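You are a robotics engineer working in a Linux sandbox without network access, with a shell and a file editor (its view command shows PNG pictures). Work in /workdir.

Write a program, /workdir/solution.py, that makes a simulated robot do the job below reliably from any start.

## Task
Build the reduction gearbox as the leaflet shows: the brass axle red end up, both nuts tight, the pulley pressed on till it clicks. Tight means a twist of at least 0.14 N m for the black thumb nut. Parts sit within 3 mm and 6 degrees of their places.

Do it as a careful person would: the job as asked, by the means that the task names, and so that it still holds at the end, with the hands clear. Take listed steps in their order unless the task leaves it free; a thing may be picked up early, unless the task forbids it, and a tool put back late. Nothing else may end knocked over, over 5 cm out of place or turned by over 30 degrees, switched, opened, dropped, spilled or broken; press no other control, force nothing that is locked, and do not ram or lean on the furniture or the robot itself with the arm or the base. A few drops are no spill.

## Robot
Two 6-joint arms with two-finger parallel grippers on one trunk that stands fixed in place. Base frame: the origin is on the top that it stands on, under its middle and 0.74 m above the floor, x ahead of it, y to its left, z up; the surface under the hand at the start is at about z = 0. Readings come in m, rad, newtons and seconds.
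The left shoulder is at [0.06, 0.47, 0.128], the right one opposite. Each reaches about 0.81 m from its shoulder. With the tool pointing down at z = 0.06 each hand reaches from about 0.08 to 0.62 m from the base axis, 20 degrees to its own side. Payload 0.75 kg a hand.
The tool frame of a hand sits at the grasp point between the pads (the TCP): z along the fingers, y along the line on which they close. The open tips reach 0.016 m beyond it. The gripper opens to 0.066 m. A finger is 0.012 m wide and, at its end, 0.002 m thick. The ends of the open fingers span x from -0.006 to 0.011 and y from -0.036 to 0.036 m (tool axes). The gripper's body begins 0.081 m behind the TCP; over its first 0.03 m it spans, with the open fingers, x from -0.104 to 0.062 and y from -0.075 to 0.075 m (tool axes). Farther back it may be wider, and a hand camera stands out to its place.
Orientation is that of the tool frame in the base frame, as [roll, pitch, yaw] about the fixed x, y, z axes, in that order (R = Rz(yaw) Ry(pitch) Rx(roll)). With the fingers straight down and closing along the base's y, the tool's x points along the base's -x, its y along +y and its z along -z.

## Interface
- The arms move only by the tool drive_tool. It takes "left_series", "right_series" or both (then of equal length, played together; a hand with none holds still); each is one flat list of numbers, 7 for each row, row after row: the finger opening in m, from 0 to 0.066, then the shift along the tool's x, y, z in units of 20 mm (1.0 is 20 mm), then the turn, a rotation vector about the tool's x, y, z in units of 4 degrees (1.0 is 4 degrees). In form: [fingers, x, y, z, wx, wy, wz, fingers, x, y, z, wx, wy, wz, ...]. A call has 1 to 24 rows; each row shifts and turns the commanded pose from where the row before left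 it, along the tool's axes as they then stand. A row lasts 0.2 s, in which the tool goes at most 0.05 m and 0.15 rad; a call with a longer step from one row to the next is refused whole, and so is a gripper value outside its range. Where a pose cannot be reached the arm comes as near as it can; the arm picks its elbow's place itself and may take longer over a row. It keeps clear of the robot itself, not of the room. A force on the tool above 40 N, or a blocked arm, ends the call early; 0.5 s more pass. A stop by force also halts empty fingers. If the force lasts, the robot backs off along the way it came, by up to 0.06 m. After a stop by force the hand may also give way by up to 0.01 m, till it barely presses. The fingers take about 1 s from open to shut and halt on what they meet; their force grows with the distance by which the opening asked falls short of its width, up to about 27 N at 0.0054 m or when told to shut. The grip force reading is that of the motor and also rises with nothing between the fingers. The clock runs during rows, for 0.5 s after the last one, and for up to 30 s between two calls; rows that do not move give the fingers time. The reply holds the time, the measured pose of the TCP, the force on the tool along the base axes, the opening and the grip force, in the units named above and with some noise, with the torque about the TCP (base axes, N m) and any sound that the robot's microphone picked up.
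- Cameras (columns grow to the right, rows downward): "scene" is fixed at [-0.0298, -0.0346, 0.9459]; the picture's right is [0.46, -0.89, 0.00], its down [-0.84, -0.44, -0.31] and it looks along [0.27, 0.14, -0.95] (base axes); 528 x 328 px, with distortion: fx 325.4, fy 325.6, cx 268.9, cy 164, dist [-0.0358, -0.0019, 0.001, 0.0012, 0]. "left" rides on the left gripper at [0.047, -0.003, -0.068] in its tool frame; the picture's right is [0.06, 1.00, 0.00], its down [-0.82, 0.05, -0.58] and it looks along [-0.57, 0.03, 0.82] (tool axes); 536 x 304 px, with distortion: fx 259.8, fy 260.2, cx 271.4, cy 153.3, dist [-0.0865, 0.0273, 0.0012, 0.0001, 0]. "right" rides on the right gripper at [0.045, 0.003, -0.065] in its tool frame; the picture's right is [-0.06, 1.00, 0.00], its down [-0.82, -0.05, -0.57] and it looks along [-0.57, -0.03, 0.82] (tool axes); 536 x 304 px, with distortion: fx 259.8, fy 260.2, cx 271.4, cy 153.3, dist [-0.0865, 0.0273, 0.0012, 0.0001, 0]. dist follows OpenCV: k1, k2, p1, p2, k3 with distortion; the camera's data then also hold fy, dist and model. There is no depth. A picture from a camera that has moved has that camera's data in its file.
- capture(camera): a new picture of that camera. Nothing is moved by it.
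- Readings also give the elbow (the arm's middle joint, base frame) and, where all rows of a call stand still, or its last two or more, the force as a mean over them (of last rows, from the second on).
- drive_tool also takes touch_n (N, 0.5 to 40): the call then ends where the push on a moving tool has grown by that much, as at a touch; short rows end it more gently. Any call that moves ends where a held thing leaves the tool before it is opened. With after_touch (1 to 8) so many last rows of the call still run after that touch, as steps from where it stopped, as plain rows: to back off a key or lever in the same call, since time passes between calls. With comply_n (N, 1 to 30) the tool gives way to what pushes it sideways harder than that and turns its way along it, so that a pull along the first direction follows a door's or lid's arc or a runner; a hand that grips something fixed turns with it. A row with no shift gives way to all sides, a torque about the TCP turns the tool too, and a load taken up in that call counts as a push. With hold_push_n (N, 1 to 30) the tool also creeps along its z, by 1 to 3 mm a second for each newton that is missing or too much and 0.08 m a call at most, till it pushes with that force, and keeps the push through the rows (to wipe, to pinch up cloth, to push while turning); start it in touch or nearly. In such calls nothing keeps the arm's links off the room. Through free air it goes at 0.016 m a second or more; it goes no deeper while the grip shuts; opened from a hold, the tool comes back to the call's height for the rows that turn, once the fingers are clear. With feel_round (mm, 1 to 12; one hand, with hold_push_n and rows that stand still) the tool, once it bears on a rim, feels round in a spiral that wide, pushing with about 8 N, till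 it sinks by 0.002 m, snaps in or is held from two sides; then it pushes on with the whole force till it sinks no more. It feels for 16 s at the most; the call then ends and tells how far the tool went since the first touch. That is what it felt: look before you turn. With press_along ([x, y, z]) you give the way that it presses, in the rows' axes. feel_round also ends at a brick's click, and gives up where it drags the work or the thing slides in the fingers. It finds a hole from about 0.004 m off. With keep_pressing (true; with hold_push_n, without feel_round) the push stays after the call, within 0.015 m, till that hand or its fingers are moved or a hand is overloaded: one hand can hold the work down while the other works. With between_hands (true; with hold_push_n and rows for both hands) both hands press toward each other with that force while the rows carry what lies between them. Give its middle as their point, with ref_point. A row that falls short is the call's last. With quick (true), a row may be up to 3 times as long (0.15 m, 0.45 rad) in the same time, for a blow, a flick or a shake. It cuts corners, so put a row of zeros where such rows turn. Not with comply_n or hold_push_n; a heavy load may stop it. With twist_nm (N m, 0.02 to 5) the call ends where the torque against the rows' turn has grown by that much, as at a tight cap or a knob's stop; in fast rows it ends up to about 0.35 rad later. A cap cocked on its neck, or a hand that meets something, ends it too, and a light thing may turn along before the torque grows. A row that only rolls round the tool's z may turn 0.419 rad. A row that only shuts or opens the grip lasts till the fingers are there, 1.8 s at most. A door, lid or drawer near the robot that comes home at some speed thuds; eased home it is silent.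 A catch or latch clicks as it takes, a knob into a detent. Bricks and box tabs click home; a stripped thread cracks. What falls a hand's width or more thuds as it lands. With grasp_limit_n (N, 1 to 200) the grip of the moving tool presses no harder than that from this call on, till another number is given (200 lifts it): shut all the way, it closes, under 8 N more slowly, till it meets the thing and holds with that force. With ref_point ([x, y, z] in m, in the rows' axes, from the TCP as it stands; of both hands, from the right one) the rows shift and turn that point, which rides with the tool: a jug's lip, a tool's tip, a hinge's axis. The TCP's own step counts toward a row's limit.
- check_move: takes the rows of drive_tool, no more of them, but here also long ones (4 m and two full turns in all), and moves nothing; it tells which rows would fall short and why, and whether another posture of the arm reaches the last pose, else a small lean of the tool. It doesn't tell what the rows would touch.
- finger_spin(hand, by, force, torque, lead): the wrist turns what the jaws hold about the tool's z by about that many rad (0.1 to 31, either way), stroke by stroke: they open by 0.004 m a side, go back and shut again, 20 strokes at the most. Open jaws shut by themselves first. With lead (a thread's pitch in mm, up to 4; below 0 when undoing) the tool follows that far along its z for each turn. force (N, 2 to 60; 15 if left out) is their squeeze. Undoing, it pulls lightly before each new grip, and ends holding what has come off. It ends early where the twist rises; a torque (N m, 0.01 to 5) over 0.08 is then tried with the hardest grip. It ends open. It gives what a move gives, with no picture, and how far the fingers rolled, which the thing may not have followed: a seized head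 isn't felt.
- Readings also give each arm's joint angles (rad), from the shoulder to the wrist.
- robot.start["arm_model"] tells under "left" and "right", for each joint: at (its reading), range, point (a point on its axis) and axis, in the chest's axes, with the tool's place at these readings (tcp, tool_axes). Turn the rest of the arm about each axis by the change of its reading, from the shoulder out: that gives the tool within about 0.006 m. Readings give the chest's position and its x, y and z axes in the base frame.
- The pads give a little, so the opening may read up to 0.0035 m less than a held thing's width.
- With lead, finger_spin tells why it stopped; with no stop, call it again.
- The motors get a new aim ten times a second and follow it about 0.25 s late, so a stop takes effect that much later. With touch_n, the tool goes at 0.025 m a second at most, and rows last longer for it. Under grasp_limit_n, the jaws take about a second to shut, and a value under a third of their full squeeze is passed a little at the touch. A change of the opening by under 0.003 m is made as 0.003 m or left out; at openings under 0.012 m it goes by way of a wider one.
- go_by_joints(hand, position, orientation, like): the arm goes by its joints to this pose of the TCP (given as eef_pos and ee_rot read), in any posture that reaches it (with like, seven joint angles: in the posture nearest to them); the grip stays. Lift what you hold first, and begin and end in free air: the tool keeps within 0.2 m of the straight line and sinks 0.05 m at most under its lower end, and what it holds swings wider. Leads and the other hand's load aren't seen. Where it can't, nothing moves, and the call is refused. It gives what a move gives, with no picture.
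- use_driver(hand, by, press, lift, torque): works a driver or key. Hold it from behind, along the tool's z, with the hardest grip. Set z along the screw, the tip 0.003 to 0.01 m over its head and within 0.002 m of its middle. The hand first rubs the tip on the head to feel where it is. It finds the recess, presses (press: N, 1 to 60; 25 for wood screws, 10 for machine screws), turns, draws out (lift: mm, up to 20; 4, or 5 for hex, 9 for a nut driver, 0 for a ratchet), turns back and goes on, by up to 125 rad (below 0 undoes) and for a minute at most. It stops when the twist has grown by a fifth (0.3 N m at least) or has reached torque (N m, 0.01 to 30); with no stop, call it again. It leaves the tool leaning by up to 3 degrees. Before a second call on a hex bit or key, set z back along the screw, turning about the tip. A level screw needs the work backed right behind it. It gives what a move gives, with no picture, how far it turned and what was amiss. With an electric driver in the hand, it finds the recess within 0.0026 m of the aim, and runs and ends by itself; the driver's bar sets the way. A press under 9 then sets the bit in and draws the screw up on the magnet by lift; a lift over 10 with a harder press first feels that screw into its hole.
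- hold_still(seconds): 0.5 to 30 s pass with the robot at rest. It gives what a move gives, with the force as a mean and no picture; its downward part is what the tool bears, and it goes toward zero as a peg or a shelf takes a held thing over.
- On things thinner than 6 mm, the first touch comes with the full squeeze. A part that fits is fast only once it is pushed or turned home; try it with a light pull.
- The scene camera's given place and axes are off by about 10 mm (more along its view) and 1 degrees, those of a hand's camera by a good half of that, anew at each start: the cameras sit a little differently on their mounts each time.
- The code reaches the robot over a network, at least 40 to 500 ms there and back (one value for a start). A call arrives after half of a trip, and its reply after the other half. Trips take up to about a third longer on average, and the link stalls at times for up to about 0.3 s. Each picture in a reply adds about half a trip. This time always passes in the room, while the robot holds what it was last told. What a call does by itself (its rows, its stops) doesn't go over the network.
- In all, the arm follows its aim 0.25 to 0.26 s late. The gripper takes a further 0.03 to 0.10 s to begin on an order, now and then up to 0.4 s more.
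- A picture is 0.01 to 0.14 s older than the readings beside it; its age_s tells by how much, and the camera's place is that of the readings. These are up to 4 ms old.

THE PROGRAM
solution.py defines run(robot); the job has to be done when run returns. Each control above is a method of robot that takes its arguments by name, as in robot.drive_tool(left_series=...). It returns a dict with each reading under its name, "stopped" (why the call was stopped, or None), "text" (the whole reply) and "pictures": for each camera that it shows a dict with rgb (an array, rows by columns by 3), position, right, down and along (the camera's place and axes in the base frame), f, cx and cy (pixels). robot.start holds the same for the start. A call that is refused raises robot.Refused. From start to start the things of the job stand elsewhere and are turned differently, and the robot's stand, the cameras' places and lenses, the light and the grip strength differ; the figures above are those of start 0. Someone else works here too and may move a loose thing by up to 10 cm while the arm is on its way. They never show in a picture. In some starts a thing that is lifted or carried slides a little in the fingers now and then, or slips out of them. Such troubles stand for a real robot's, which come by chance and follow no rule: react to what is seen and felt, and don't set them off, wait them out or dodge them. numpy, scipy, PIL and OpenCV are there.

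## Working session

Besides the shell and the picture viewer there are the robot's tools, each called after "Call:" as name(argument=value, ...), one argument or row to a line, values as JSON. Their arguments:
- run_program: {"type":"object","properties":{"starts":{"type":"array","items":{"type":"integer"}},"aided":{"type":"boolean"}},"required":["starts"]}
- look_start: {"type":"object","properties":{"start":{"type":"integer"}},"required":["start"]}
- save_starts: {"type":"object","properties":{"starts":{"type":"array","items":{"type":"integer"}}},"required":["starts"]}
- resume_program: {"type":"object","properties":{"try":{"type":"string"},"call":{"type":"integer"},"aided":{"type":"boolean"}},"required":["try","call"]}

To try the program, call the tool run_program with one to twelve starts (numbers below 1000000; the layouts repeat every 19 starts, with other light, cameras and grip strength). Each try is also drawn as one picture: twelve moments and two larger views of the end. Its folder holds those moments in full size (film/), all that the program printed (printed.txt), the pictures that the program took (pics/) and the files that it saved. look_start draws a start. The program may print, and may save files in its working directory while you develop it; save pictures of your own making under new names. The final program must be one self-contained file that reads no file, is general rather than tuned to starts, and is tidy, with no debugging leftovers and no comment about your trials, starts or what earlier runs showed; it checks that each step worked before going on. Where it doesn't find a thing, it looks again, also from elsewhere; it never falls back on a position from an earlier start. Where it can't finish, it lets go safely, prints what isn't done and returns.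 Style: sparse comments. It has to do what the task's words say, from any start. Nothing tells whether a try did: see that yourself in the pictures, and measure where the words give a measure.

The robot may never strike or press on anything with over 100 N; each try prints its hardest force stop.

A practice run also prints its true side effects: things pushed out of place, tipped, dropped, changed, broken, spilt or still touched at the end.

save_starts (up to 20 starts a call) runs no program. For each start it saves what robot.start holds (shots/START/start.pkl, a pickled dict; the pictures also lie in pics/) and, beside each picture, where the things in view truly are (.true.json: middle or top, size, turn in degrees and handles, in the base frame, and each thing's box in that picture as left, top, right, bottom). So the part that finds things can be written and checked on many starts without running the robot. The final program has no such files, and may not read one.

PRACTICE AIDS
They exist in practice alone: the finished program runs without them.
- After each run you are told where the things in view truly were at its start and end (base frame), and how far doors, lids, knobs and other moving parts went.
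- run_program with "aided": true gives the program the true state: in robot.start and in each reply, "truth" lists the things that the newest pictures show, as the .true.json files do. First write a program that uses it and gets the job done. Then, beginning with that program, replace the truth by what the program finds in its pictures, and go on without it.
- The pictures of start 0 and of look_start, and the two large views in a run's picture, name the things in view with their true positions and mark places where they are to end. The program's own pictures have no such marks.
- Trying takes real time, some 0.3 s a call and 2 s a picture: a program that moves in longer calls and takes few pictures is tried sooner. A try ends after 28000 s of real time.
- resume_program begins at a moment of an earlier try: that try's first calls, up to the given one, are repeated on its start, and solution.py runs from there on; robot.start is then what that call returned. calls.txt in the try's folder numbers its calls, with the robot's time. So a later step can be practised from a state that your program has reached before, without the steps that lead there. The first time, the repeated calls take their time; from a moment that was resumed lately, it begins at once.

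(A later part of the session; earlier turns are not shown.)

```bash
cd /workdir && sed -n 330,700p src/g_job.py
```

```text
TWO_WAY = 'steel axle', 'long collar', 'short collar'
AWKWARD = 8.
STEEP = radians(25)


def attitude(T):
    """The yaw and lean of a tool that points about downward."""
    return atan2(T[1, 1], T[0, 1]) - pi / 2, atan2(-T[2, 0], -T[2, 2])


def slant(hold):
    """The angle between a held part's axis and the fingers."""
    return atan2(-hold[0, 2], -hold[2, 2])


def tilted(hold, angle, pivot):
    return shift(*pivot) @ frame(rot(0, angle, 0)) @ inv(shift(*pivot)) @ hold


def opening(part):
    return min(OPEN, GRIPS[part.form].width + (8 if part.rod else 12))


def grasp_pose(form, pose, yaw, lean):
    """The tool's pose that holds a part which is at pose."""
    grip, R = GRIPS[form], tool_down(yaw, lean)
    tips = grip.tips if form.startswith('lying') else max(grip.tips, 1.2 - pose[2, 3])
    pad = R @ [0 if form == 'thumb nut' else 2, 0, TIP - (grip.top - tips) / 2]
    lowest = min((R @ [x, 0, TIP])[2] for x in (-3, 9))
    return frame(R, (*(apply(pose, [grip.along, 0, 0]) - pad)[:2], pose[2, 3] + tips - lowest))


def round_rod(along, roll):
    """The move of a grasp along a lying axle and round it."""
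    return shift(along, 0, 3 + 5 * abs(roll)) @ frame(rot(roll, 0, 0)) @ shift(0, 0, -3)


class Handler(Scout):
    """Takes parts up, watches them in the fingers and lays them down."""

    def __init__(self, robot):
        super().__init__(robot)
        self.taken = self.hold_spread = self.hold_support = None
        self.patience = AWKWARD

    def grasps(self, arm, part, pose, lean, rights):
        """The best (cost, pose) of the tool round a part. Fingers that are to right a lying part point to its foot."""
        yaws = YAWS if part.shape.round else heading(pose) + np.array([0, pi])
        if rights:
            yaws = [heading(pose) + pi * (lean > 0)]
        poses = [(0., grasp_pose(part.form, pose, yaw, lean)) for yaw in yaws]
        if part.rod:
            poses = [(abs(along) / 7 + abs(roll) / 5, pose @ round_rod(along, radians(roll)) @ inv(pose) @ T)
                     for _, T in poses for along in (0, 7, 13, -8, -16, -22, -28)
                     for roll in ([0] if rights else [0, 18, -18])]
        rises = 3.5 * (pose[2, 3] == BED_HEIGHT), 15, CRUISE - pose[2, 3]
        return self.room.best_pose(arm, poses, opening(part), [part], rises)

    def puts(self, part, hold, arm, goal, rise, spins=YAWS):
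        """The best (cost, pose) of the tool that sets a part at goal, when it is held like that."""
        poses = [(0., goal @ flat(0, 0, spin) @ inv(hold)) for spin in (spins if SHAPES[part.kind].round else [0])]
        return self.room.best_pose(arm, poses, opening(part), [part], (0, 15, rise))

    def delivers(self, part, hold, arm, step):
        return self.puts(part, hold, arm, self.bed.pose @ shift(step.x, 0, step.low), step.mouth - step.low + 45)

    def plan(self, part, pose, step=None):
        """The best (cost, arm, tool's pose, part's pose) to take a part, so that it can go to the place of a step.

        A lying axle is taken slantwise and goes straight to its bush; other lying parts are stood up first.
        """
        leans = {lean: (lean / 14) ** 2 + 0.3 * (lean < 0) for lean in (0, 8, -8, 16, -16, 24, -24, 32, -32)}
        if part.lying:
            leans = {35: 0, -35: 1.5, 40: 1.5, -30: 3} if step else {0: 5, 15: 6, -15: 6, 32: 7, -32: 7}
        elif part.upturned:
            leans, step = {-40: 0, -35: 1.5, 40: 3, 35: 4}, None
        elif step and step.kind == 'thumb nut':
            leans = {0: 0}
        elif 'axle' in part.kind:
            leans = {8: 0, 16: 0.7, 0: 1, 24: 2, 32: 4, -12: 12}
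        poses = [pose, pose @ flat(0, 0, pi)] if part.lying and part.kind in TWO_WAY else [pose]
        best = np.inf, None, None, None
        for (lean, cost), arm, pose in itertools.product(leans.items(), self.arms, poses):
            cost += 0.1 * (arm is not self.arm)
            if cost < best[0]:
                taking, T = self.grasps(arm, part, pose, radians(lean), part.lying and step)
                cost += taking
                if cost < best[0] and step and (part.rod or not part.lying):
                    cost += self.delivers(part, inv(T) @ pose @ part.shape.rest, arm, step)[0]
                if cost < best[0]:
                    best = cost, arm, T, pose
        return best

    def propped(self, part):
        """Whether a lying axle is so near something that it may rest on it."""
        line = grid(np.linspace(-1, 1, 15) * part.shape.radius, [0], [3.5])
        return part.rod and self.room.clearance(apply(part.pose, line), [part]) < 5

    def fetch(self, step):
        """Takes up the part for a step; one that cannot go straight to its place is taken to be laid elsewhere."""
        parts = self.room.all(step.kind)
        for part in parts:
            if part.lost:
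                self.find(part)
        parts = [part for part in parts if part.form != part.kind] or parts
        plans = [(*self.plan(part, part.pose, step), part, part.lying) for part in parts if not self.propped(part)]
        if all(plan[0] > self.patience for plan in plans):
            plans += [(*self.plan(part, part.pose), part, False) for part in parts if part.form not in SLOTS.values()]
        _, arm, T, pose, part, rights = min(plans, key=lambda plan: plan[0])
        if T is None:
            part.lost = True
            raise Trouble(f'the {step.kind} is out of reach')
        trace('=== plan', step, part.form, _, arm.side, 'lean', np.degrees(attitude(T)[1]), arm.joints(T), rights)  # dev
        part.pose = pose
        self.use(arm)
        self.pick(part, T, rights)

    def pick(self, part, T, rights):
        arm, grip, floor = self.arm, GRIPS[part.form], part.pose[2, 3]
        lean, others, planned = attitude(T)[1], self.room.near(part), part.pose
        backed = T @ shift(0, 0, -max(50, (CRUISE + TIP - T[2, 3]) / -T[2, 2]))
        self.travel(min(backed, self.raised(T), key=self.unease))
        for rise in (None, part.shape.height - grip.tips + 10, 5, 0):
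            if rise is not None:
                if arm.grip == OPEN:
                    arm.fingers(opening(part))
                moved = shift(*(part.pose - planned)[:3, 3]) if part.shape.round else part.pose @ inv(planned)
                self.settle(shift(0, 0, rise) @ moved @ T, 3 if rise else 1)
            view = self.look()
            reach = 6 if rise is None or rise > 5 else 2.5
            along = 0 if part.rod and rise is not None else reach
            fit = view.match(part.shape, part.pose, (along, reach, 0), self.doubt(view, part.pose, 1.5), others)
            trace('sees', part.form, fit.support, fit.seen, untwist(inv(part.pose) @ fit.pose) * [1, 1, 1, 57, 57, 57], 'in tool', (inv(view.tool) @ fit.pose)[:3, 3], 'true', true_of(part.kind, fit.pose), view=view, fits=[(part.shape, fit.pose, others)])  # dev
            if (rise is None or part.rod) and fit.seen < 0.5 and fit.support < 0.55:
                continue
            if fit.support < (0.18 if part.rod else 0.42 if 'gear' in part.kind else 0.37):
                part.lost = True
                raise Trouble(f'the {part.kind} is not where it was')
            part.pose = level(fit.pose, floor)
            if rise != 0 and not part.upturned and view.shows_underside(part.kind, fit.pose @ part.shape.rest):
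                part.become(part.form if part.lying else 'upturned ' + part.kind, part.pose @ flat(0, 0, pi))
                raise Trouble(f'the {part.kind} is the wrong way round')
        arm.fingers(0, grasp_limit_n=200)
        trace('shut', arm.gap, arm.reply[arm.side + '_grip_force'], arm.force)  # dev
        hold = inv(view.tool) @ fit.pose
        if rights:
            hold = hold @ part.shape.rest
            part.become(part.kind, view.tool @ hold)
        self.take(part, hold)
        self.move(shift(0, 0, 34) @ arm.pose(), 8)
        view = self.look()
        if rights and 'axle' in part.kind:
            self.take(part, inv(view.tool) @ view.search(part.shape, view.tool @ self.hold, (0, 0, 10), 0.5))
        self.see_load(view)
        if 'axle' not in part.kind and abs(lean) < STEEP and (self.askew() or self.slid() > 2.5):
            self.set_down(level(part.pose, floor) @ inv(self.hold), floor)
            raise Trouble(f'the {part.kind} slid in the fingers')

    def take(self, part, hold):
        """Notes a new load, which the pads have centred and squared."""
        axis = hold[:3, 0 if part.lying else 2]
        hold = frame(rot(*np.cross(axis, axis * [1, 0, 1])) @ hold[:3, :3], hold[:3, 3] * [1, 0, 1])
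        self.load, self.hold, self.taken, self.hold_support = part, hold, hold, 1.
        self.hold_spread = own_axes(spread_of(0.6, 0.25, 0.6, 0.4, 1.5, 1), hold, frame(p=hold[:3, 3])) \
            + spread_of(0, 0, 0, 0, 0, 5 if part.shape.round else 0.1)
        self.check_grip()

    def holds(self):
        return -4.5 < self.arm.gap - GRIPS[self.load.form].width < 2.5

    def check_grip(self):
        if not self.holds():
            raise Trouble(f'the {self.load.kind} is not in the fingers')

    def slid(self):
        return (self.hold - self.taken)[2, 3]

    def askew(self):
        most = radians(10 if self.load.shape.round else 25)
        return abs(slant(self.hold) - slant(self.taken)) > most or self.hold_support < 0.33

    def see_load(self, view):
        """Measures how the part sits in the fingers, where it may have slid down or tilted."""
        self.check_grip()
        shape, holds = self.load.shape, [self.hold, self.taken][:1 + (self.hold is not self.taken)]
        fits = [view.match(shape, view.tool @ hold, (1, 1, 0), self.hold_spread) for hold in holds]
        fit = fits[-1] if fits[-1].support > fits[0].support + 0.03 else fits[0]
        if fit.support < max(0.45, 0.88 * self.hold_support) and not self.load.rod:
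            least, axes = fit.support + 0.1, flat(0, 0, attitude(view.tool)[0])
            for tilt in np.radians([0, -8, 8, -16, 16, -24, 24, -32, 32]):
                pose = shift(0, 0, -4) @ view.tool @ tilted(self.hold, tilt, (2, 0, TIP - 7))
                pose = view.search(shape, pose, (2, 0, 6), 1., axes=axes)
                other = view.match(shape, pose, (0.5, 0.5, 0.5), self.hold_spread * 3)
                end_on = 'axle' in self.load.kind and view.facing(other.pose) > 0.993
                if other.support > least and not end_on:
                    fit, least = other, other.support + 0.02
        self.hold_support = fit.support
        trace('held', view.gap, fit.support, fit.seen, 'moved', (inv(view.tool) @ fit.pose - self.hold)[:3, 3], 'up', np.degrees((inv(view.tool) @ fit.pose)[:2, 2]), 'est', fit.pose[:3, 3], 'true', true_of(self.load.kind, fit.pose), view=view, fits=[(self.load.shape, fit.pose, [])])  # dev
        if fit.support > 0.4:
            self.hold = inv(view.tool) @ fit.pose
        self.load.pose = view.tool @ self.hold

    def free_spots(self, part):
        """Places where a part can wait, the handiest first."""
        if part.kind == 'bridge plate':
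            yield level(part.home, REST_HEIGHT)
        reach = part.shape.radius + 24
        patch = grid(*[np.linspace(-reach, reach, 9)] * 2, [3])
        patch = patch[norm(patch, axis=1) < reach + 1]
        handy = (part.pose[:2, 3] + 3 * np.array([250, 0])) / 4
        for x, y in sorted(grid(range(140, 411, 30), range(-180, 391, 30)), key=lambda spot: norm(spot - handy)):
            if self.room.clearance(patch + [x, y, 0], [part]) > 3:
                yield flat(x, y, heading(self.bed.pose))

    def lay_down(self, step):
        """Sets the load down where a hand can take it from to its place, and tells whether there was such a spot.

        A part that is held slantwise is let go a little short of upright, and rocks onto its foot.
        """
        arm, part, best = self.arm, self.load, (np.inf, None, 0)
        if part.upturned:
            return self.tip_over()
        angle = 0 if part.lying else slant(self.hold)
        hold = tilted(self.hold, np.clip(angle, -0.66, 0.66) - angle, self.hold[:3, 3])
        for spot in itertools.islice(self.free_spots(part), 25):
            for pose in (spot @ flat(0, 0, turn) for turn in (YAWS[::3] if part.lying else [0])):
                cost, T = self.puts(part, hold, arm, pose, CRUISE, [0] if part.lying else YAWS)
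                if cost < best[0]:
                    cost += min(self.plan(part, pose, step)[0], 50)
                    best = min(best, (cost, T, spot[2, 3]), key=lambda option: option[0])
            if best[0] < 4:
                break
        trace('=== lay down', part.form, best[0], None if best[1] is None else best[1][:3, 3])  # dev
        if best[1] is None:
            return False
        self.patience += 4
        self.set_down(*best[1:])
        return True

    def tip_over(self):
        """Sets an upturned load on its rim. A gear cannot stand so; it is turned on till it topples onto its foot."""
        part, best = self.load, (np.inf, None)
        topples = 'gear' in part.kind
        lean = slant(self.hold) + np.copysign(radians(112 if topples else 85), -slant(self.hold))
        for spot in itertools.islice(self.free_spots(part), 40):
            poses = [frame(R, spot[:3, 3] - R @ self.hold[:3, 3]) for R in (tool_down(yaw, lean) for yaw in YAWS)]
            poses = [(0., self.lowered(T, 0)) for T in poses]
            best = min(best, self.room.best_pose(self.arm, poses, opening(part), [part], (0, 15, CRUISE)),
                       key=lambda option: option[0])
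            if best[0] < 4:
                break
        trace('=== tip over', part.form, np.degrees(lean), best[0], None if best[1] is None else (best[1][:3, 3], self.arm.joints(best[1])))  # dev
        if best[1] is None:
            return False
        pose = best[1] @ self.hold
        self.set_down(best[1], 0)
        middle = apply(pose, [0, 0, part.shape.height / 2])
        part.become(part.kind if topples else 'lying ' + part.kind, flat(*middle[:2], atan2(-pose[1, 2], -pose[0, 2])))
        part.lost = topples
        return True

    def lowered(self, T, floor):
        """T at the height where the load rests on floor, or the gripper's body is just clear of it."""
        load = apply(T @ self.hold, self.load.shape.points)[:, 2].min()
        fingers, body = (apply(T, points)[:, 2].min() for points in hand_points(round(opening(self.load))))
        return shift(0, 0, -min(load - floor, fingers, body - 10)) @ T

    def set_down(self, T, floor):
        part = self.load
        self.travel(self.raised(T, floor + 14))
        self.see_load(self.look())
        self.arm.go(shift(0, 0, -2) @ self.lowered(T, floor), 4, learn=False)
        trace('set down', (self.arm.pose() @ self.hold)[:3, 3], self.arm.force)  # dev
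        part.pose = level(self.arm.pose() @ self.hold, floor)
        self.let_go(opening(part), 40)

    def let_go(self, gap, rise):
        self.load = None
        self.arm.ease()
        self.arm.fingers(gap)
        self.move(shift(0, 0, rise) @ self.arm.pose(), 10)
        self.arm.fingers(OPEN)


# ---------------------------------------------------------------- the assembly

WATCHED = spread_of(2, 2, 0.05, 0.05, 0.05, 0.5)
THREAD = 6.
TIGHT = 0.215
HARDEST_PUSH = 30.


class Job(Handler):
    """Fits the parts to the bed. A part that has been let go on its place is placed, till it is seen to be home."""

    def __init__(self, robot):
        super().__init__(robot)
        self.placed, self.felt_home = None, False
        self.done = self.turned = 0

    def see_bed(self, view, spread, reach):
        bed, others = self.bed, [part for part in (self.load, self.placed) if part]
        fit = view.match(bed.shape, bed.pose, (1, 1, 0), spread, others)
        if reach:
            other = view.match(bed.shape, bed.pose, (reach, reach, 0), spread, others)
            fit = other if other.support > fit.support + 0.05 else fit
        if reach and fit.support < 0.55 and fit.seen > 0.3:
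            other = view.match(bed.shape, view.hunt(bed.shape, bed.pose, 30, others), (3, 3, 0), spread, others)
            fit = other if other.support > max(0.55, fit.support + 0.1) and other.seen > 0.3 else fit
        trace('bed', fit.support, fit.seen, untwist(inv(bed.pose) @ fit.pose) * [1, 1, 1, 57, 57, 57], 'at', fit.pose[:3, 3], 'true', true_of('bed', fit.pose), view=view, fits=[(bed.shape, fit.pose, others)])  # dev
        if fit.support < 0.4 or fit.seen < 0.12:
            return fit._replace(spread=spread)
        bed.pose = fit.pose
        return fit

    def watch_bed(self, step):
        """Makes sure where the bed is, by looks at the whole of it."""
        bed = self.bed
        for attempt in range(4):
            if attempt == 2:
                self.find(bed)
            bed.pose = level(bed.pose, 0)
            yaws = heading(bed.pose) + pi / 2 + attempt % 2 * 0.6 + YAWS[::2]
            view = self.look_at(apply(bed.pose, [step.x / 2, 0, BED_HEIGHT]), 150, yaws, aheads=(-10,))
            if view and self.see_bed(view, self.doubt(view, bed.pose, 2), 7).support > 0.55:
                bed.pose = level(bed.pose, 0)
                return
        raise Trouble('the bed is not seen well')

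    def over(self, step, z, T, aside=(0, 0), turn=0.):
        """The tool's pose, turned about like T, that holds the load upright over its place."""
        goal = self.bed.pose @ shift(step.x + aside[0], aside[1], z)
        if self.load.shape.round:
            turn += heading(inv(goal) @ T @ self.hold)
        return goal @ flat(0, 0, turn) @ inv(self.hold)

    def foot(self, step):
        """Where the load's foot is, from its place on the bed's underside."""
        return (inv(self.bed.pose) @ self.arm.pose() @ self.hold)[:3, 3] - [step.x, 0, 0]

    def beside_post(self, step, T, way):
        """A pose of the held bridge from which one of the posts is in view."""
        poses = [self.over(step, step.mouth + 20, T, way * np.array(aside))
                 for aside in ((75, 40), (75, -40), (55, 45), (55, -45), (25, 45), (25, -45), (0, 45))]
        return min(poses, key=self.unease)

    def approach(self, step, T, watched):
        """Comes down to the mouth from look to look. The bridge would hide the bed, so it comes from the sides."""
        spread = None
        for station, z in enumerate((max(100, step.mouth + 35), step.mouth + 16, step.mouth + 6)):
            beside = station < 2 and not self.load.shape.round
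            goal = self.beside_post(step, T, 1 - 2 * station) if beside else self.over(step, z, T)
            if station:
                self.move(goal, 12)
            else:
                self.travel(goal)
            view = self.look()
            self.see_load(view)
            wobble = own_axes(self.arm.wobble(view.q), self.bed.pose)
            if station:
                fit = self.see_bed(view, spread + wobble * (1 if beside else 0.3), 3 * beside)
            elif watched:
                fit = self.see_bed(view, WATCHED + wobble, 3)
            else:
                fit = self.see_bed(view, self.doubt(view, self.bed.pose, 2), 7)
                if fit.support < 0.55 or fit.seen < 0.2:
                    self.watch_bed(step)
                    return self.approach(step, T, True)
            if fit.support < 0.33 < fit.seen or beside and fit.support < 0.45 and self.room.early():
                raise Trouble('the bed is not seen where it was')
            spread = fit.spread
```

```bash
cd /workdir && sed -n 700,1072p src/g_job.py
```

```text
            spread = fit.spread

    def hover(self, step, T, aside):
        """Holds the load just above the mouth, and well over the spot."""
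        for _ in range(4):
            foot = self.foot(step)
            clear = 2 < foot[2] - step.mouth < 9
            trace('hover', aside, foot - [0, 0, step.mouth])  # dev
            if clear and norm(foot[:2] - aside) < 0.4:
                break
            goal = self.over(step, foot[2] if clear else step.mouth + 6, T, aside if foot[2] > step.mouth + 2 else foot)
            self.follow([self.arm.finely(goal, self.hold[:3, 3])], learn=clear)

    def bear(self, step, T, aside, z, force, wiggle=0.):
        """Lets the load bear down toward height z, while it circles and turns a little."""
        turn = wiggle * (0.08 if self.load.shape.round else 0.008)
        round_trip = [(0, 0, 0), (1, 0, 1), (0, 1, -1), (-1, 0, 1), (0, -1, -1), (1, 0, 0), (0, 0, 0)]
        poses = [self.over(step, z, T, aside + wiggle * np.array(xy), turn * way)
                 for *xy, way in (np.repeat(round_trip, 2, 0) if wiggle else round_trip[:1])]
        self.arm.press(poses, self.hold[:3, 3], force)
        trace('  bear', force, wiggle, 'to', z, self.foot(step), self.arm.force, sounds(self.arm))  # dev
        self.check_grip()

    def sink(self, step, T, aside, goal, wiggles):
        """Lets the load sink to a height. Where it halts, each (force, size) of wiggles is tried.

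        An axle sinks freely or not at all; under force it would only creep up in the fingers.
        """
        least, wiggles = (2, [(5, 1), (6, 1.5)]) if self.load.shape.slender else (1, wiggles)
        while (z := self.foot(step)[2]) > goal:
            for force, size in [(4, 0), *wiggles]:
                self.bear(step, T, aside, min(z - 2.5, step.mouth - 1), force, size)
                if self.foot(step)[2] < max(z - least, goal):
                    break
            else:
                return False
        return True

    def enter(self, step, T, sweep):
        """Tries the likeliest spots one after the other, till the load sinks into the mouth or takes the thread."""
        spots = grid(*[np.arange(-3, 3.1, 0.25)] * 2)
        gaps = norm(spots[:, None] - spots, axis=2)
        belief = (1 + (spots ** 2).sum(1) / 1.5) ** -2.5
        bite, wiggles = 3.5 + 1.5 * self.load.shape.slender, [(4, 0.8)] if sweep else [(5, 1), (9, 1.5)]
        if not self.load.shape.round:
            bite, wiggles = 8.5, [(5, 1), (6, 1.5), (7, 2)]
        for attempt in range(8):
            aside = spots[((gaps < 0.9) @ belief).argmax()]
            if attempt:
                self.move(self.over(step, step.mouth + 7, T, self.foot(step)), 4)
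                self.see_load(self.look())
            self.hover(step, T, aside)
            if self.sink(step, T, aside, step.mouth - bite, wiggles) and not sweep:
                return (aside + self.foot(step)[:2]) / 2
            if sweep and self.start_thread(step, T, sweep):
                return aside
            belief *= 1 - 0.85 * np.exp(-(norm(spots - aside, axis=1) / 1.1) ** 4)
        raise Trouble(f'the {step.kind} did not go in')

    def lower(self, step, T, aside):
        """Leads the load down to where it is let go."""
        self.sink(step, T, aside, step.low + 1.5, [(5, 1), (7, 1.5), (9, 2), (12, 2)])
        z = self.foot(step)[2]
        wedged = step.kind == 'bridge plate' and z > step.seat + 4 and self.room.early()
        if wedged or z > step.mouth - min(8, (step.mouth - step.low) / 2):
            raise Trouble(f'the {step.kind} did not go down')
        if step.low == step.seat and z > step.seat:
            self.bear(step, T, aside, z - 2, 4)

    def press_on(self, step, T, aside):
        """Presses the held pulley harder and harder, till it clicks."""
        self.sink(step, T, aside, step.seat + 3, [(5, 1), (7, 1.5)])
        for force in range(8, 50, 4):
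            z = self.foot(step)[2]
            if self.clicked() or z < step.seat - 3.5 or self.arm.force[2] > HARDEST_PUSH:
                return
            self.bear(step, T, aside, max(step.seat, z - 1), force)

    def clicked(self):
        return 'snap' in self.arm.heard or 'click' in self.arm.heard

    def push(self, step, height):
        """Pushes the placed part home with the fingertips, and tells how far above its seat it is felt."""
        part, top = self.placed, step.seat + self.placed.shape.height
        point, gap = np.array([6.5, 0, TIP + 0.5]), 0 if step.kind == 'motor' or 'axle' in step.kind else 9
        yaws = YAWS if part.shape.round else heading(self.bed.pose) + np.array([0, pi])

        def at(z, R):
            return frame(R, apply(self.bed.pose, [step.x, 0, z]) - R @ point)

        def tips():
            return apply(inv(self.bed.pose) @ arm.pose(), point)[2]

        poses = [(lean / 10, at(top + 1, tool_down(yaw, radians(lean)))) for yaw in yaws for lean in (0, 10, 20, 30)]
        _, T, arm = min(((*self.room.best_pose(arm, poses, gap + 3, [part], (0, 60)), arm) for arm in self.arms),
                        key=lambda option: option[0] + 3 * (option[2] is not self.arm))
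        self.felt_home = False
        if T is None:
            return 0
        self.use(arm)
        R, hover = T[:3, :3], max(top + height, step.mouth) + 7
        self.travel(at(hover + 25, R))
        self.see_bed(view := self.look(), self.doubt(view, self.bed.pose, 1.5), 3)
        arm.fingers(gap + 6 * bool(gap))
        self.settle(at(hover, R), 1)
        self.settle(at(top + height + 6, R), 1)
        arm.fingers(gap)
        for force in (4, 8, 12, 18, 24, *range(28, 50 * (step.kind == 'pulley'), 4)):
            before = np.inf
            while top - 4 < tips() < before - 0.8:
                before = tips()
                arm.press([at(max(top - 1, before - 2.5), R)], point, force)
                trace('push', force, apply(inv(self.bed.pose) @ arm.pose(), point) - [step.x, 0, top], arm.force, sounds(arm))  # dev
            felt = tips() - top
            self.felt_home = self.clicked() if step.kind == 'pulley' else -3 < felt < 1.5 and force > 4
            if self.felt_home or felt < -4 or arm.force[2] > HARDEST_PUSH:
                break
        self.move(at(top + max(felt, 0) + 5, R), 5)
        self.let_go(gap + 6, hover - top + 20)
        return felt

    # ------------------------------------------------------------ the nuts

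    def roll_span(self, step):
        """The tool's pose over a tight nut, at the start of the last joint's widest free span, and that span."""
        arm = self.arm
        q = arm.joints(frame(tool_down(0), apply(self.bed.pose, [step.x, 0, step.seat + 3.5 + TIP])))

        def free(angle):
            return self.room.risk(arm, arm.pose(np.r_[q[:5], angle]), 34, [self.load, self.placed]) < 10

        spans = [list(angles) for clear, angles in itertools.groupby(np.arange(-2.9, 2.95, 0.1), free) if clear]
        span = max(spans, key=len, default=[])
        trace('span', span[:1], span[-1:])  # dev
        if len(span) < 6:
            raise Trouble('there is no room to turn the nut')
        return arm.pose(np.r_[q[:5], span[0]]), span[0], span[-1]

    def start_thread(self, step, T, sweep):
        """Turns the nut on the stud's tip, and tries with a light pull whether the thread has taken it."""
        arm, point, start = self.arm, self.hold[:3, 3], self.foot(step)
        turns = np.linspace(0, sweep, int(sweep / 0.12) + 2)
        arm.press([self.over(step, start[2] - 1, T, start, -turn) for turn in turns], point, 3)
        turned = self.foot(step)
        trace('turned', turned, arm.force)  # dev
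        for _ in range(2):
            arm.press([self.over(step, self.foot(step)[2] + 1, T, turned, -sweep)], point, -4)
            trace('pull', self.foot(step), arm.force)  # dev
        arm.ease()
        return self.foot(step)[2] < turned[2] + 1.8

    def straddle_nut(self, step, low, seated):
        """Turns the open fingers back and centres them on the nut; for the last twist, their pads' middle."""
        arm, nut = self.arm, self.placed
        stopped = arm.reply['stopped']
        arm.fingers(32)
        if stopped:
            arm.go(shift(0, 0, 12) @ arm.pose(), 5, learn=False)
            arm.sync()
        arm.roll(low - arm.q[5])
        nut.pose[2, 3] = self.bed.pose[2, 3] + step.seat + (0 if seated else max(0, THREAD - self.turned / (2 * pi)))
        for _ in range(3):
            view = self.look()
            fit = view.match(nut.shape, nut.pose, (4, 4, 0), spread_of(2, 2, 1, 0.5, 0.5, 5))
            trace('nut', self.turned, fit.support, (inv(view.tool) @ fit.pose)[:3, 3], fit.pose[:3, 3] - nut.pose[:3, 3], 'true', true_of('thumb nut', fit.pose), view=view, fits=[(nut.shape, fit.pose, [])])  # dev
            if fit.support < 0.4:
                raise Trouble('the nut is not seen on its stud')
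            nut.pose = level(fit.pose, (nut.pose[2, 3] + fit.pose[2, 3]) / 2)
            T = frame(tool_down(attitude(arm.pose())[0]), nut.pose[:3, 3] + (3.2 + TIP) * UP) @ shift(-2 * seated, 0, 0)
            miss = norm(T[:3, 3] - arm.pose()[:3, 3])
            if miss > 1.3:
                self.settle(T, 1.3)
            if miss < 5:
                break

    def tighten(self, step, low, high):
        """Runs the nut down with a light grip, seats it slowly with a hard one, and twists it tight twice over."""
        arm, seated, met, firm, torque = self.arm, False, False, 0, TIGHT
        for _ in range(int(45 / (high - low)) + 10):
            self.straddle_nut(step, low, seated)
            free = 0 if met else min(high - low, (THREAD - 0.7) * 2 * pi - self.turned)
            arm.fingers(0, grasp_limit_n=9 if free > 0.5 else 200)
            before = arm.q[5]
            if seated:
                arm.roll(0.35, 0.025, twist_nm=torque)
            elif free > 0.5:
                arm.roll(free, twist_nm=0.08)
            else:
                arm.roll(high - low, 0.07, twist_nm=0.1)
            self.turned += max(0, arm.q[5] - before)
            stopped = 'torque' in (arm.reply['stopped'] or '') and arm.gap > 15
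            firm += seated and stopped
            torque -= 0.015 * (seated and not stopped and torque > 0.19)
            seated, met = stopped, met or stopped
            trace('stroke', arm.q[5] - before, seated, firm, arm.gap, arm.force, arm.reply[arm.side + '_moment'], sounds(arm))  # dev
            if firm == 2:
                self.felt_home = True
                self.let_go(31, 40)
                return arm.sync()
        raise Trouble('the nut did not get tight')

    # ------------------------------------------------------------ the steps

    def way_down(self, step):
        """The best (cost, tool's pose, foot's height) to let the load go at its place."""
        options = [(*self.delivers(self.load, self.hold, self.arm, step._replace(low=low)), low)
                   for low in (step.low, step.low + 4, step.low + 8) if low == step.low or low < step.mouth - 7]
        return min(options, key=lambda option: option[0] + option[2])

    def deliver(self, step, wary):
        """Brings the load to its place and lets it go there, or lays it down to be taken anew."""
        arm, part = self.arm, self.load
        stands, slantwise = 'axle' not in step.kind, abs(slant(self.hold)) > radians(42)
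        if part.form != part.kind or stands and slantwise:
            if not self.lay_down(step):
                raise Trouble(f'there is no place to lay the {part.kind} down')
            return
        awry = self.askew() or step.kind == 'thumb nut' and abs(slant(self.taken)) > radians(5)
        if stands and (awry or self.way_down(step)[0] > self.patience + 4) and self.lay_down(step):
            return
        watched = wary or slantwise or not part.shape.round
        if watched:
            self.watch_bed(step)
        self.bed.pose = level(self.bed.pose, 0)
        _, T, low = self.way_down(step)
        trace('=== deliver', _, low, None if T is None else arm.joints(T))  # dev
        if T is None:
            if not stands and abs(slant(self.taken)) > radians(42):
                part.become('lying ' + part.kind, part.pose)
                self.take(part, self.taken @ inv(part.shape.rest))
            if self.lay_down(step):
                return
            raise Trouble(f'the place of the {step.kind} is out of reach')
        sweep = 0
        if step.kind == 'thumb nut':
            T, first, last = self.roll_span(step)
            sweep = min(2.5, last - first)
        self.approach(step, T, watched)
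        if stands and self.askew() and self.lay_down(step):
            return
        arm.heard = ''
        aside = self.enter(step, T, sweep)
        if sweep:
            self.place(step, False)
            self.turned = sweep
            return self.tighten(step, first, last)
        if step.kind == 'pulley':
            self.press_on(step, T, aside)
        else:
            self.lower(step._replace(low=low), T, aside)
        self.place(step, self.clicked() if step.kind == 'pulley' else self.foot(step)[2] < step.seat + 2)
        self.let_go(GRIPS[step.kind].width + 9, step.mouth - step.seat + 25)

    def place(self, step, felt_home):
        self.load.pose = self.bed.pose @ shift(step.x, 0, step.seat)
        self.load, self.placed, self.felt_home, self.turned = None, self.load, felt_home, 0

    def inspect(self, step):
        """How far above its seat the placed part is seen, from the side."""
        part, bed, span = self.placed, self.bed, step.mouth - step.seat
        support, height = 0, 0
        for turn in (0, 0.7, -0.7):
            bed.pose = level(bed.pose, 0)
            point = apply(bed.pose, [step.x, 0, step.seat + part.shape.height])
            yaws = heading(bed.pose) + pi / 2 + turn + YAWS[::2]
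            view = self.look_at(point, max(70, 125 - point[2]), yaws, 15, (-35,))
            if not view:
                continue
            part.pose = bed.pose @ shift(step.x, 0, step.seat)
            if self.see_bed(view, self.doubt(view, bed.pose, 2), 4).support < 0.4:
                self.watch_bed(step)
                continue
            seat = bed.pose @ shift(step.x, 0, step.seat)
            spread = spread_of(0.5, 0.5, 1.5, 1, 1, 5 if part.shape.round else 0.3)
            fit = view.match(part.shape, seat, (0.5, 0.5, 1), spread, [bed])
            higher = view.search(part.shape, seat @ shift(0, 0, span / 2 + 2), (0, 0, span / 2), 1., [bed])
            higher = view.match(part.shape, higher, (0.5, 0.5, 1), spread, [bed])
            trace('inspect', step.kind, fit.support, fit.seen, (inv(seat) @ fit.pose)[:3, 3], 'or', higher.support, (inv(seat) @ higher.pose)[:3, 3], 'true', true_of(step.kind, seat), view=view, fits=[(part.shape, fit.pose, [bed])])  # dev
            fit = higher if higher.support > fit.support + 0.08 else fit
            support, height = max((support, height), (fit.support, (inv(seat) @ fit.pose)[2, 3]))
            if support > 0.55:
                break
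        if support < 0.4:
            part.pose, part.lost, self.placed = level(part.pose, 0), True, None
            raise Trouble(f'the {step.kind} is not on its place')
        return max(height, 0)

    def finish(self, step):
        """Makes sure that the placed part is home; one that will not go there is left to be taken up again."""
        part, height = self.placed, self.inspect(step)
        if step.kind == 'thumb nut':
            if height > 2.5 or not self.felt_home:
                T, first, last = self.roll_span(step)
                self.travel(shift(0, 0, 25) @ T)
                self.tighten(step, first, last)
                if self.inspect(step) > 3:
                    raise Trouble('the nut sticks above its seat')
        elif height > 2 or not self.felt_home:
            felt = self.push(step, height)
            height = 0 if self.felt_home else np.median([height, felt, self.inspect(step)])
            if height > 2.5:
                part.pose, self.placed = level(part.pose, self.bed.pose[2, 3] + step.seat + height), None
                raise Trouble(f'the {step.kind} sticks above its seat')
        if step.kind == 'pulley' and not self.felt_home:
            raise Trouble('the pulley did not click')
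        self.room.things.remove(part)
        self.bed.shape, self.placed = self.bed.shape.carrying(part.shape, step.x, step.seat), None

    def recover(self, step):
        """Brings the hand up into free air. A part that has left it may be on its place, or is to be looked for."""
        arm, part = self.arm, self.load
        if part and not self.holds():
            foot = self.foot(step)
            if norm(foot[:2]) < 5 and foot[2] < step.mouth + 15:
                self.place(step, False)
            else:
                self.load, part.pose, part.lost = None, level(arm.pose() @ self.hold, 0), True
        if not self.load:
            arm.fingers(min(OPEN, max(arm.gap + 8, 14)))
        arm.go(self.raised(shift(0, 0, 10 * (arm.pose()[2, 3] < 180)) @ arm.pose()), 10, learn=False)
        arm.sync()
        if not self.load:
            arm.fingers(OPEN)

    def do(self, step):
        troubled, self.patience, self.room.mishaps = False, AWKWARD, []
        for _ in range(14):
            checkpoint(self, 'step')  # dev
            try:
                if troubled:
                    self.recover(step)
                    checkpoint(self, 'recovered')  # dev
                wary, troubled = troubled and bool(self.load), False
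                if not self.load and not self.placed:
                    self.fetch(step)
                if self.load:
                    self.deliver(step, wary)
                if self.placed:
                    return self.finish(step)
            except (Trouble, self.robot.Refused) as trouble:
                print(f'{step.kind}: {trouble}')
                trace('TROUBLE', trouble, sounds(self.arm))  # dev
                self.room.mishaps.append(self.arm.pose())
                troubled = True
        raise Impasse(f'the {step.kind} could not be fitted')

    def build(self):
        for step in STEPS[self.done:]:
            self.do(step)
            self.done += 1

    def withdraw(self):
        """Lays down what the hand still holds, and takes it away from the work."""
        step = STEPS[min(self.done, len(STEPS) - 1)]
        for _ in range(3):
            try:
                self.recover(step)
                if self.load:
                    self.lay_down(step)
                return self.park()
            except (Trouble, self.robot.Refused) as trouble:
                print(trouble)


def run(robot):
    job = Job(robot)
    try:
        job.survey()
        job.build()
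        print('The gearbox is built.')
    except (Impasse, Trouble, robot.Refused) as trouble:
        print(f'Stopped, as {trouble}. Not fitted:', ', '.join(step.kind for step in STEPS[job.done:]))
    job.withdraw()
```

```bash
cd /workdir && cat src/f_world.py && cat dev/x_slip.py && cat dev/env.py && cat dev/dg.sh
```

```text
# ---------------------------------------------------------------- the table

# Survey poses round a shoulder: radius, degrees toward the other arm, degrees of lean.
SURVEY = [(150, -10, -18), (205, 35, -27), (205, 80, -27), (300, 85, -10), (300, 57, -10), (300, 28, -10),
          (300, 0, -10), (420, 15, 0), (450, 35, 0), (500, 52, 5), (470, 68, 0)]
LOOSE = {'rack': 1, 'green gear': 1, 'yellow gear': 1, 'pulley': 1, 'white gear': 1, 'thumb nut': 2, 'short collar': 1,
         'long collar': 1, 'motor': 1}
REST_HEIGHT, BED_HEIGHT = 12., 22.
ON_TABLE = spread_of(4, 4, 0.1, 0.1, 0.1, 4)


def own_axes(spread, pose, axes=np.eye(4)):
    """A twist's covariance, given along axes, in the frame of pose."""
    A = adjoint(inv(pose) @ axes)
    return A @ spread @ A.T


def level(pose, floor):
    return flat(*pose[:2, 3], heading(pose), floor)


def apart(a, b):
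    return norm(a[:2, 3] - b[:2, 3])


def sight(view, shape, floor=0., doubt=1., others=(), most=3, last=None):
    """Likely places of a shape in a picture, the best first, as (merit, fit).

    doubt tells how many times worse than a calibrated one the camera's pose is known; last is where the thing was.
    """
    found, least = [], 0.4 if not shape.round else 0.6 if shape.slender else 0.8
    if shape.paint:
        proposals = view.proposals(shape, floor, view.eye + 200 * view.camera[:3, 2], 300, most, others)
    else:
        proposals = view.poles(shape, level(last, floor), others) if shape.slender else []
    if shape.radius > 40 and len(shape.paint) == 1:
        proposals += [(colour, pose @ flat(0, 0, pi)) for colour, pose in proposals]
    for colour, pose in proposals:
        if view.outline(shape, pose, others)[1] < 0.875 * least:
            continue
        spread = ON_TABLE + own_axes(spread_of(1.5, 1.5, 1.5, 0.3, 0.3, 0.3), pose, view.camera) * doubt ** 2
        fit = view.match(shape, pose, (5, 5, 0), spread, others)
        if shape.radius > 40:
            fit = view.fit(shape, pose, spread, others, fit.pose, (8, 6, 4, 3, 2, 1.5) if doubt > 2 else (3, 2, 1.5))
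        if fit.seen > least:
            found.append((fit.support * min(1., 0.5 + 0.7 * colour), fit))
    return sorted(found, key=lambda pair: -pair[0])


def gather(views, kind, floor, doubt, least, taken=()):
    """Groups the sightings of a kind by place. Gives (thing, sightings), the best attested first."""
    groups, tolerance = [], 10 * doubt
    found = [(merit, view, fit) for view in views for merit, fit in sight(view, SHAPES[kind], floor, doubt)]
    for merit, view, fit in sorted(found, key=lambda item: -item[0]):
        pose = level(fit.pose, floor)
        if merit < least or any(thing.covers(pose) for thing in taken):
            continue
        for group in groups:
            thing = group[1]
            aligned = thing.shape.round or abs(heading(inv(pose) @ thing.pose)) < 0.3
            if aligned and apart(thing.pose, pose) < tolerance:
                break
        else:
            group = [0., Thing(kind, pose), []]
            groups.append(group)
        group[0] += (merit - least + 0.05) * fit.seen
        group[2].append((view, group[1], fit))
    return [group[1:] for group in sorted(groups, key=lambda group: -group[0])]


# ---------------------------------------------------------------- planning

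TIP = 18.
TRUNK = Shape(cores=[(0, 52, 0, 110), (0, 18, 0, 900)])
ARM_FOOT = Shape(cores=[(0, 95, 0, 20), (0, 55, 0, 170)])
REST = Shape(blocks=[(62, 13, 0, REST_HEIGHT)])


def finger_section(z):
    """A finger's back, front and thickness at these places along the tool."""
    return (np.interp(z, [-70, -45, -20, TIP], values)
            for values in ([-30, -24, -15, -4], [30, 27, 16, 10], [40, 33, 20, 2]))


@lru_cache(None)
def hand_points(gap):
    """Points on the fingers, and on the gripper's body with its camera."""
    levels = np.arange(TIP, -70, -6.)
    back, front, thick = finger_section(levels)
    fingers = np.vstack([np.c_[back + (front - back) * u, side * (gap / 2 + thick * v), levels] for side in (-1, 1)
                         for u, v in ((0, 0), (1, 0), (0, .5), (1, .5), (0, 1), (.5, 1), (1, 1))])
    wide = 42 + gap / 2
    body = np.vstack([grid(np.linspace(-104, 62, 12), [-25, 0, 25], [-81, -111, -150]),
                      grid([-30, 0, 30], np.linspace(-wide, wide, 9), [-81, -111]),
                      grid([64], [-21, 0, 21], [-56]), grid([80], [-21, 21], [-75])])
    return fingers, body


def hand_distances(points, gap):
    """How near points in the tool's frame come to the fingers, and to the gripper's body."""
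    x, y, z = points[:, 0], abs(points[:, 1]), points[:, 2]
    back, front, thick = finger_section(z)
    fingers = np.max([back - x, x - front, gap / 2 - y, y - gap / 2 - thick, z - TIP], 0)
    body = np.min([np.max([abs(x - middle) - length, y - width, z - end], 0) for middle, length, width, end
                   in ((-21, 83, 25, -81), (0, 30, 42 + gap / 2, -81), (55, 10, 21, -56))], 0)
    return fingers.min(), body.min()


class Room:
    """What is known of the things round the robot."""

    def __init__(self, arms):
        self.things, self.mishaps = [], []
        self.fixtures = [(TRUNK, np.eye(4))] + [(ARM_FOOT, flat(*arm.shoulder[:2])) for arm in arms]
        self.leaflet, self.neighbour, self.wall = 1000, -1000, max(arm.shoulder[1] for arm in arms) + 135

    def furnish(self, bridge):
        """Places the bridge's rest, and from it the leaflet, the next kit on the right and the wall on the left."""
        x, y = bridge.pose[:2, 3]
        self.fixtures[3:] = [(REST, level(bridge.pose, 0))]
        self.leaflet, self.neighbour, self.wall = x + 145, y - 315, max(self.wall, y + 655)

    def ours(self, pose):
        return pose[1, 3] > self.neighbour

    def open_table(self, pose):
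        return -30 < pose[0, 3] < self.leaflet and self.clearance(apply(pose, [[0, 0, 3]]), fixtures_only=True) > 0

    def early(self):
        """Whether little has gone wrong in this step so far, so that a doubt is worth a new attempt."""
        return len(self.mishaps) < 4

    def all(self, kind):
        return [thing for thing in self.things if thing.kind == kind]

    def known(self, *but):
        return [thing for thing in self.things if thing not in but and not thing.lost]

    def near(self, thing):
        return [other for other in self.known(thing) if apart(other.pose, thing.pose) < 160 + other.shape.radius]

    def clearance(self, points, but=(), fixtures_only=False):
        centre = points.mean(0)
        spread = norm(points - centre, axis=1).max() + 40
        solids = self.fixtures + [(thing.shape, thing.pose) for thing in self.known(*but) if not fixtures_only]
        return min([40.] + [shape.distance(apply(inv(pose), points)).min() for shape, pose in solids
                            if norm(pose[:2, 3] - centre[:2]) < spread + shape.radius
                            and points[:, 2].min() < pose[2, 3] + shape.height + 40])

    def strain(self, arm, T):
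        """How awkward a pose is for the arm's joints; infinite where it is out of reach."""
        q = arm.joints(T)
        if not 0.5 <= q[2] <= 2.7 or abs(q[3]) > 1.2 or q[4] < 0.4 or np.minimum(q - arm.low, arm.high - q).min() < 0.1:
            return np.inf
        return ((max(0, 1.15 - q[2]) / 0.35) ** 2 + 0.4 * q[3] ** 2 + 0.03 * q[5] ** 2 + max(0, q[4] - 1.9) * 5
                + arm.cramped(T))

    def margins(self, arm, T, gap, but):
        """The room that is left to the fingers, the gripper's body and the forearm, and to the wall and the leaflet."""
        fingers, body = (apply(T, points) for points in hand_points(gap))
        corners = np.vstack([apply(thing.pose, thing.shape.points) for thing in self.known(*but)] + [np.zeros(3)])
        near_fingers, near_body = hand_distances(apply(inv(T), corners), gap)
        joints, points = arm.chain(arm.joints(T))[2], np.vstack([fingers, body])
        return np.array([min(self.clearance(fingers, but), near_fingers) - 1,
                         min(self.clearance(body, but), near_body, body[:, 2].min()) - 4,
                         self.clearance(np.linspace(joints[2], joints[3], 12), but, True) - 36,
                         self.wall - max(joints[2, 1] + 110, points[:, 1].max() + 25),
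                         (self.leaflet + 0.45 * points[:, 2] - points[:, 0])[points[:, 2] < 280].min(initial=999)])

    def risk(self, arm, T, gap, but=()):
        """How near the hand comes to things; infinite where it would touch."""
        margins = self.margins(arm, T, gap, but)
        if margins.min() < 0:
            return np.inf
        return (1 - margins[[0, 1, 4]] / [8, 25, 80]).clip(0) ** 2 @ [3, 3, 28]

    def best_pose(self, arm, poses, gap, but=(), rises=(0.,)):
        """The cheapest of (cost, pose) pairs that the arm reaches freely, also when raised by rises.

        A pose like one at which something went wrong costs more.
        """
        def repeats(T):
            return sum(apart(T, M) < 90 and np.trace(T[:3, :3].T @ M[:3, :3]) > 2.95 for M in self.mishaps)

        rated = [(cost + 2 * repeats(T) + max(self.strain(arm, shift(0, 0, z) @ T) for z in (rises[0], rises[-1])), T)
                 for cost, T in poses]
        best = np.inf, None
        for cost, T in sorted(rated, key=lambda pair: pair[0]):
            if cost >= best[0]:
                break
            cost += max(self.risk(arm, shift(0, 0, rise) @ T, gap, but) for rise in rises)
            if cost < best[0] and (cost := cost + arm.squeeze(T)) < best[0]:
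                best = cost, T
        return best

# opens the fingers some rows after a grasp, once per step
_S=dict(left=0,rows=None,open=None,rng=None)
_take=Job.take; _send=Arm.send; _rows=Arm.rows; _approach=Job.hover
def _take2(job,part,hold):
    _take(job,part,hold)
    if _S['left'] and _S['rows'] is None: _S['rows']=int(_S['rng'].integers(4,30)); _S['kind']=part.form; _S['job']=job
def _rows2(arm,aims):
    r=_rows(arm,aims)
    if _S['open'] is not None:
        s=r[arm.side+'_series']
        for k in range(_S['open'],len(aims)): s[7*k]=min(66,arm.gap+7)/1000
    return r
def _send2(arm,aims,**o):
    if _S['rows'] is not None and not _S['job'].load: _S['rows']=None
    if _S['rows'] is None or len(aims)<3: return _send(arm,aims,**o)
    if len(aims)<=_S['rows']: _S['rows']-=len(aims); return _send(arm,aims,**o)
    n=min(_S['rows'],21); _S['open']=n; _S['rows']=None; _S['left']-=1; g=min(66,arm.gap+7)
    try: _send(arm,(aims+aims[-1:]*3)[:n+2],**o)
    finally: _S['open']=None; arm.grip=g
    trace('DROP',_S['kind'],(arm.pose()@_S['job'].hold)[:3,3],sounds(arm))
    raise Trouble('forced slip')
def _hover2(job,*a): _S['rows']=None; return _approach(job,*a)
Job.take=_take2; Arm.send=_send2; Arm.rows=_rows2; Job.hover=_hover2
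def main(job):
    _S['rng']=np.random.default_rng(int(job.bed.pose[0,3]*1000))
    for step in STEPS[job.done:]:
        _S['left']=int(_S['rng'].random()<(0.35 if 'axle' in step.kind else 1))
        job.do(step); job.done+=1; trace('STEP DONE',step.kind)
    job.withdraw(); trace('ALL DONE')
import sys,glob,os; sys.path.insert(0,'/workdir/dev')
from sheet import *
for _f in sorted(glob.glob('/workdir/src/*.py')): exec(compile(open(_f).read(),_f,'exec'))
np.set_printoptions(suppress=True,linewidth=200,precision=2)
class FakeRobot:
    def __init__(s,st): s.start=st
    def check_move(s,**k): return {'text':'ok'}
def setup(L):
    R=FakeRobot(L[0][2]); arms={s:Arm(R,s) for s in('left','right')}
    for s,a in arms.items():
        a.mount=View(R.start['pictures'][s],a).fit_mount()[0]
    return R,arms
def views(L,arms,tags=None):
    o={}
    for i,tag,c,p,last in pics(L):
        if c in arms and (tags is None or tag in tags):
            arms[c].read(last); o[i]=View(p,arms[c]); o[i].tag=tag; o[i].idx=i
    return o
NAMES={'gearbox bed':'bed','pinion motor':'motor','short steel axle':'steel axle','long output axle':'brass axle','white nylon gear':'white gear','yellow nylon gear':'yellow gear','green nylon gear':'green gear','black thumb nut':'thumb nut','output pulley':'pulley'}
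def truth(L):
    o=[]
    for e in L:
        for t in e[2].get('truth') or []:
            k=NAMES.get(t['name'],t['name'])
            if k in SHAPES and not any(u.kind==k and norm(u.pose[:2,3]-np.array(t['centre'][:2])*1000)<5 for u in o):
                o.append(Thing(k,flat(t['centre'][0]*1000,t['centre'][1]*1000,radians(t['yaw']),t['foot_top_z'][0]*1000)))
    b=[u for u in o if u.kind=='brass axle']
    if b: o.append(Thing('rack',flat(b[0].pose[0,3],b[0].pose[1,3]+38,-pi/2)))
    return o
def overlay(v,items,sc=2,mask=True,crop=None):
    im=cv2.resize(v.rgb,None,fx=sc,fy=sc,interpolation=cv2.INTER_CUBIC)
    if mask:
        for c in cv2.findContours(v.free.copy(),cv2.RETR_LIST,cv2.CHAIN_APPROX_NONE)[0]: cv2.polylines(im,[((c+.5)*sc).astype(np.int32)],True,(0,255,0),1)
    for shape,pose,others in items:
        e=v.outline(shape,pose,others)[0]
        for u in v.project(apply(inv(v.camera)@pose,e[:,:3])): cv2.circle(im,(int((u[0]+.5)*sc),int((u[1]+.5)*sc)),1,(255,0,255),-1)
    if crop is not None:
        u=(v.project(apply(inv(v.camera),crop[0]))*sc).astype(int);w=crop[1]
        im=cv2.copyMakeBorder(im,w,w,w,w,0);u=u.clip(0,np.array(im.shape[1::-1])-2*w);im=im[u[1]:u[1]+2*w,u[0]:u[0]+2*w]
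    return im
def sight_truth(V,T,reach,minsup=0.55,kinds=None):
    S=[]
    for v in V.values():
        v.prepare()
        for t in T:
            if t.kind in('steel axle','brass axle') or (kinds and t.kind not in kinds): continue
            d=norm(t.pose[:3,3]-v.eye);oth=[u for u in T if u is not t and norm(u.pose[:3,3]-t.pose[:3,3])<150]
            if d>420 or v.outline(t.shape,t.pose,oth)[1]<(0.9 if t.shape.round else 0.45): continue
            p=t.pose
            if reach>8: p=v.search(t.shape,p,(reach,reach,0),2,oth,np.radians([-4,0,4]))
            turns=np.arange(6)/6*2*pi/t.shape.teeth[0] if t.shape.teeth else (0,)
            p=v.search(t.shape,p,(4,4,0),0.6,oth,turns)
            A=adjoint(inv(p)@v.camera)
            sp=A@(spread_of(8,8,8,3,3,3) if reach>8 else spread_of(1.5,1.5,1.5,.4,.4,.4))@A.T+spread_of(3,3,.1,.1,.1,3)
            f=v.fit(t.shape,p,sp,oth,reaches=(8,6,4,3,2,1.5) if reach>8 else (3,2,1.5))
            if f.support>minsup: S.append((v,t,f))
    return S
def calib_truth(run,tags=None):
    L=load(run);R,arms=setup(L);V=views(L,arms,tags);T=truth(L)
    for t in T: t.true=t.pose.copy()
    S=sight_truth(V,T,36,0.6,('bed','bridge plate'));calibrate(S)
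    S=sight_truth(V,T,12,0.55);calibrate(S)
    S=sight_truth(V,T,4,0.45);w=calibrate(S)
    for v in V.values(): v.prepare();v.wob=w.get(v,np.zeros(6))
    return L,arms,V,T,S
def cached(r):
    import pickle
    c,T=pickle.load(open('/workdir/dev/cal.pkl','rb'))[r];L=load(r);R=FakeRobot(L[0][2]);arms={s:Arm(R,s) for s in c}
    for s,a in arms.items(): a.errors,a.offset,a.mount=c[s]
    return L,arms,views(L,arms),[Thing(*t) for t in T]
DEBUG=False
def trace(*a,**k):
    if DEBUG: print(*[round(x,2) if isinstance(x,float) else x for x in a])
def checkpoint(*a,**k): pass
def sample(*a): pass
def true_of(*a): pass
def sounds(*a): pass
import pickle as _pk
def loadjob(run,call=None):
    class _U(_pk.Unpickler):
        def persistent_load(s,p): return None if p[0] in('robot','view') else SHAPES[p[1]] if p[0]=='shape' else globals()[p[1]]
    fs=sorted(glob.glob(f'/workdir/runs/{run}/ck_{"*" if call is None else "%04d"%call}_*.pkl'))
    return _U(open(fs[0],'rb')).load()
def jobviews(run):
    job=loadjob(run);L=load(run.rstrip('/')+'/');return job,L,views(L,{a.side:a for a in job.arms})
def tr(L,i,kind):
    return [(np.array(t['centre'])*1000,t['foot_top_z'][0]*1000,t['tilt']) for t in L[i][2].get('truth') or [] if NAMES.get(t['name'],t['name'])==kind]
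def restore_views(job,run):
    job.views=[]
    for d in _pk.load(open(f'/workdir/runs/{run}/views.pkl','rb')):
        v=View.__new__(View); v.__dict__.update(d); v.rgb=cv2.imdecode(d['png'],1); v.arm=[a for a in job.arms if a.side==d['side']][0]; v.prepare(); job.views.append(v)
def after(run,call,count=999):
    """job at the last checkpoint up to call, and the views after it"""
    c=max(n for n in (int(os.path.basename(f)[3:7]) for f in glob.glob(f'/workdir/runs/{run}/ck_*.pkl')) if n<=call)
    job=loadjob(run,c); restore_views(job,run); L=load(run+'/'); arms={a.side:a for a in job.arms}; V={}
    off=int(open(f'/workdir/runs/{run}/solution.py').read().rsplit('RESUME=(',1)[1].split(',')[1].split(')')[0]) if "\nRESUME=(" in open(f'/workdir/runs/{run}/solution.py').read() else 0
    for i,tag,cam,p,last in pics(L):
        if cam in arms and i+off>c and len(V)<count: arms[cam].read(last); V[i+off]=View(p,arms[cam])
    for a in job.arms: a.robot=FakeRobot(None)
    return job,V
#!/bin/bash
# digest: dg.sh RUN [width]
for d in /workdir/runs/$1*; do echo "== $(basename $d)"; grep -E "DROP|TROUBLE|GAVE UP|STEP DONE|ALL DONE|=== plan|=== nudge" $d/trace.txt | sed -E 's/Step\([^)]*\) //; s/ \[[^]]*\] (True|False)$/ \1/; s/\[.(stopped|heard).*//' | cut -c1-${2:-110} | awk '{k=$0; sub(/^\[[0-9]+\] /,"",k); if(k==p){n++} else {if(n)print "   x"n+1; n=0; print}; p=k} END{if(n)print "   x"n+1}' | grep -vE "=== plan (motor|steel axle|brass axle) "; done
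```

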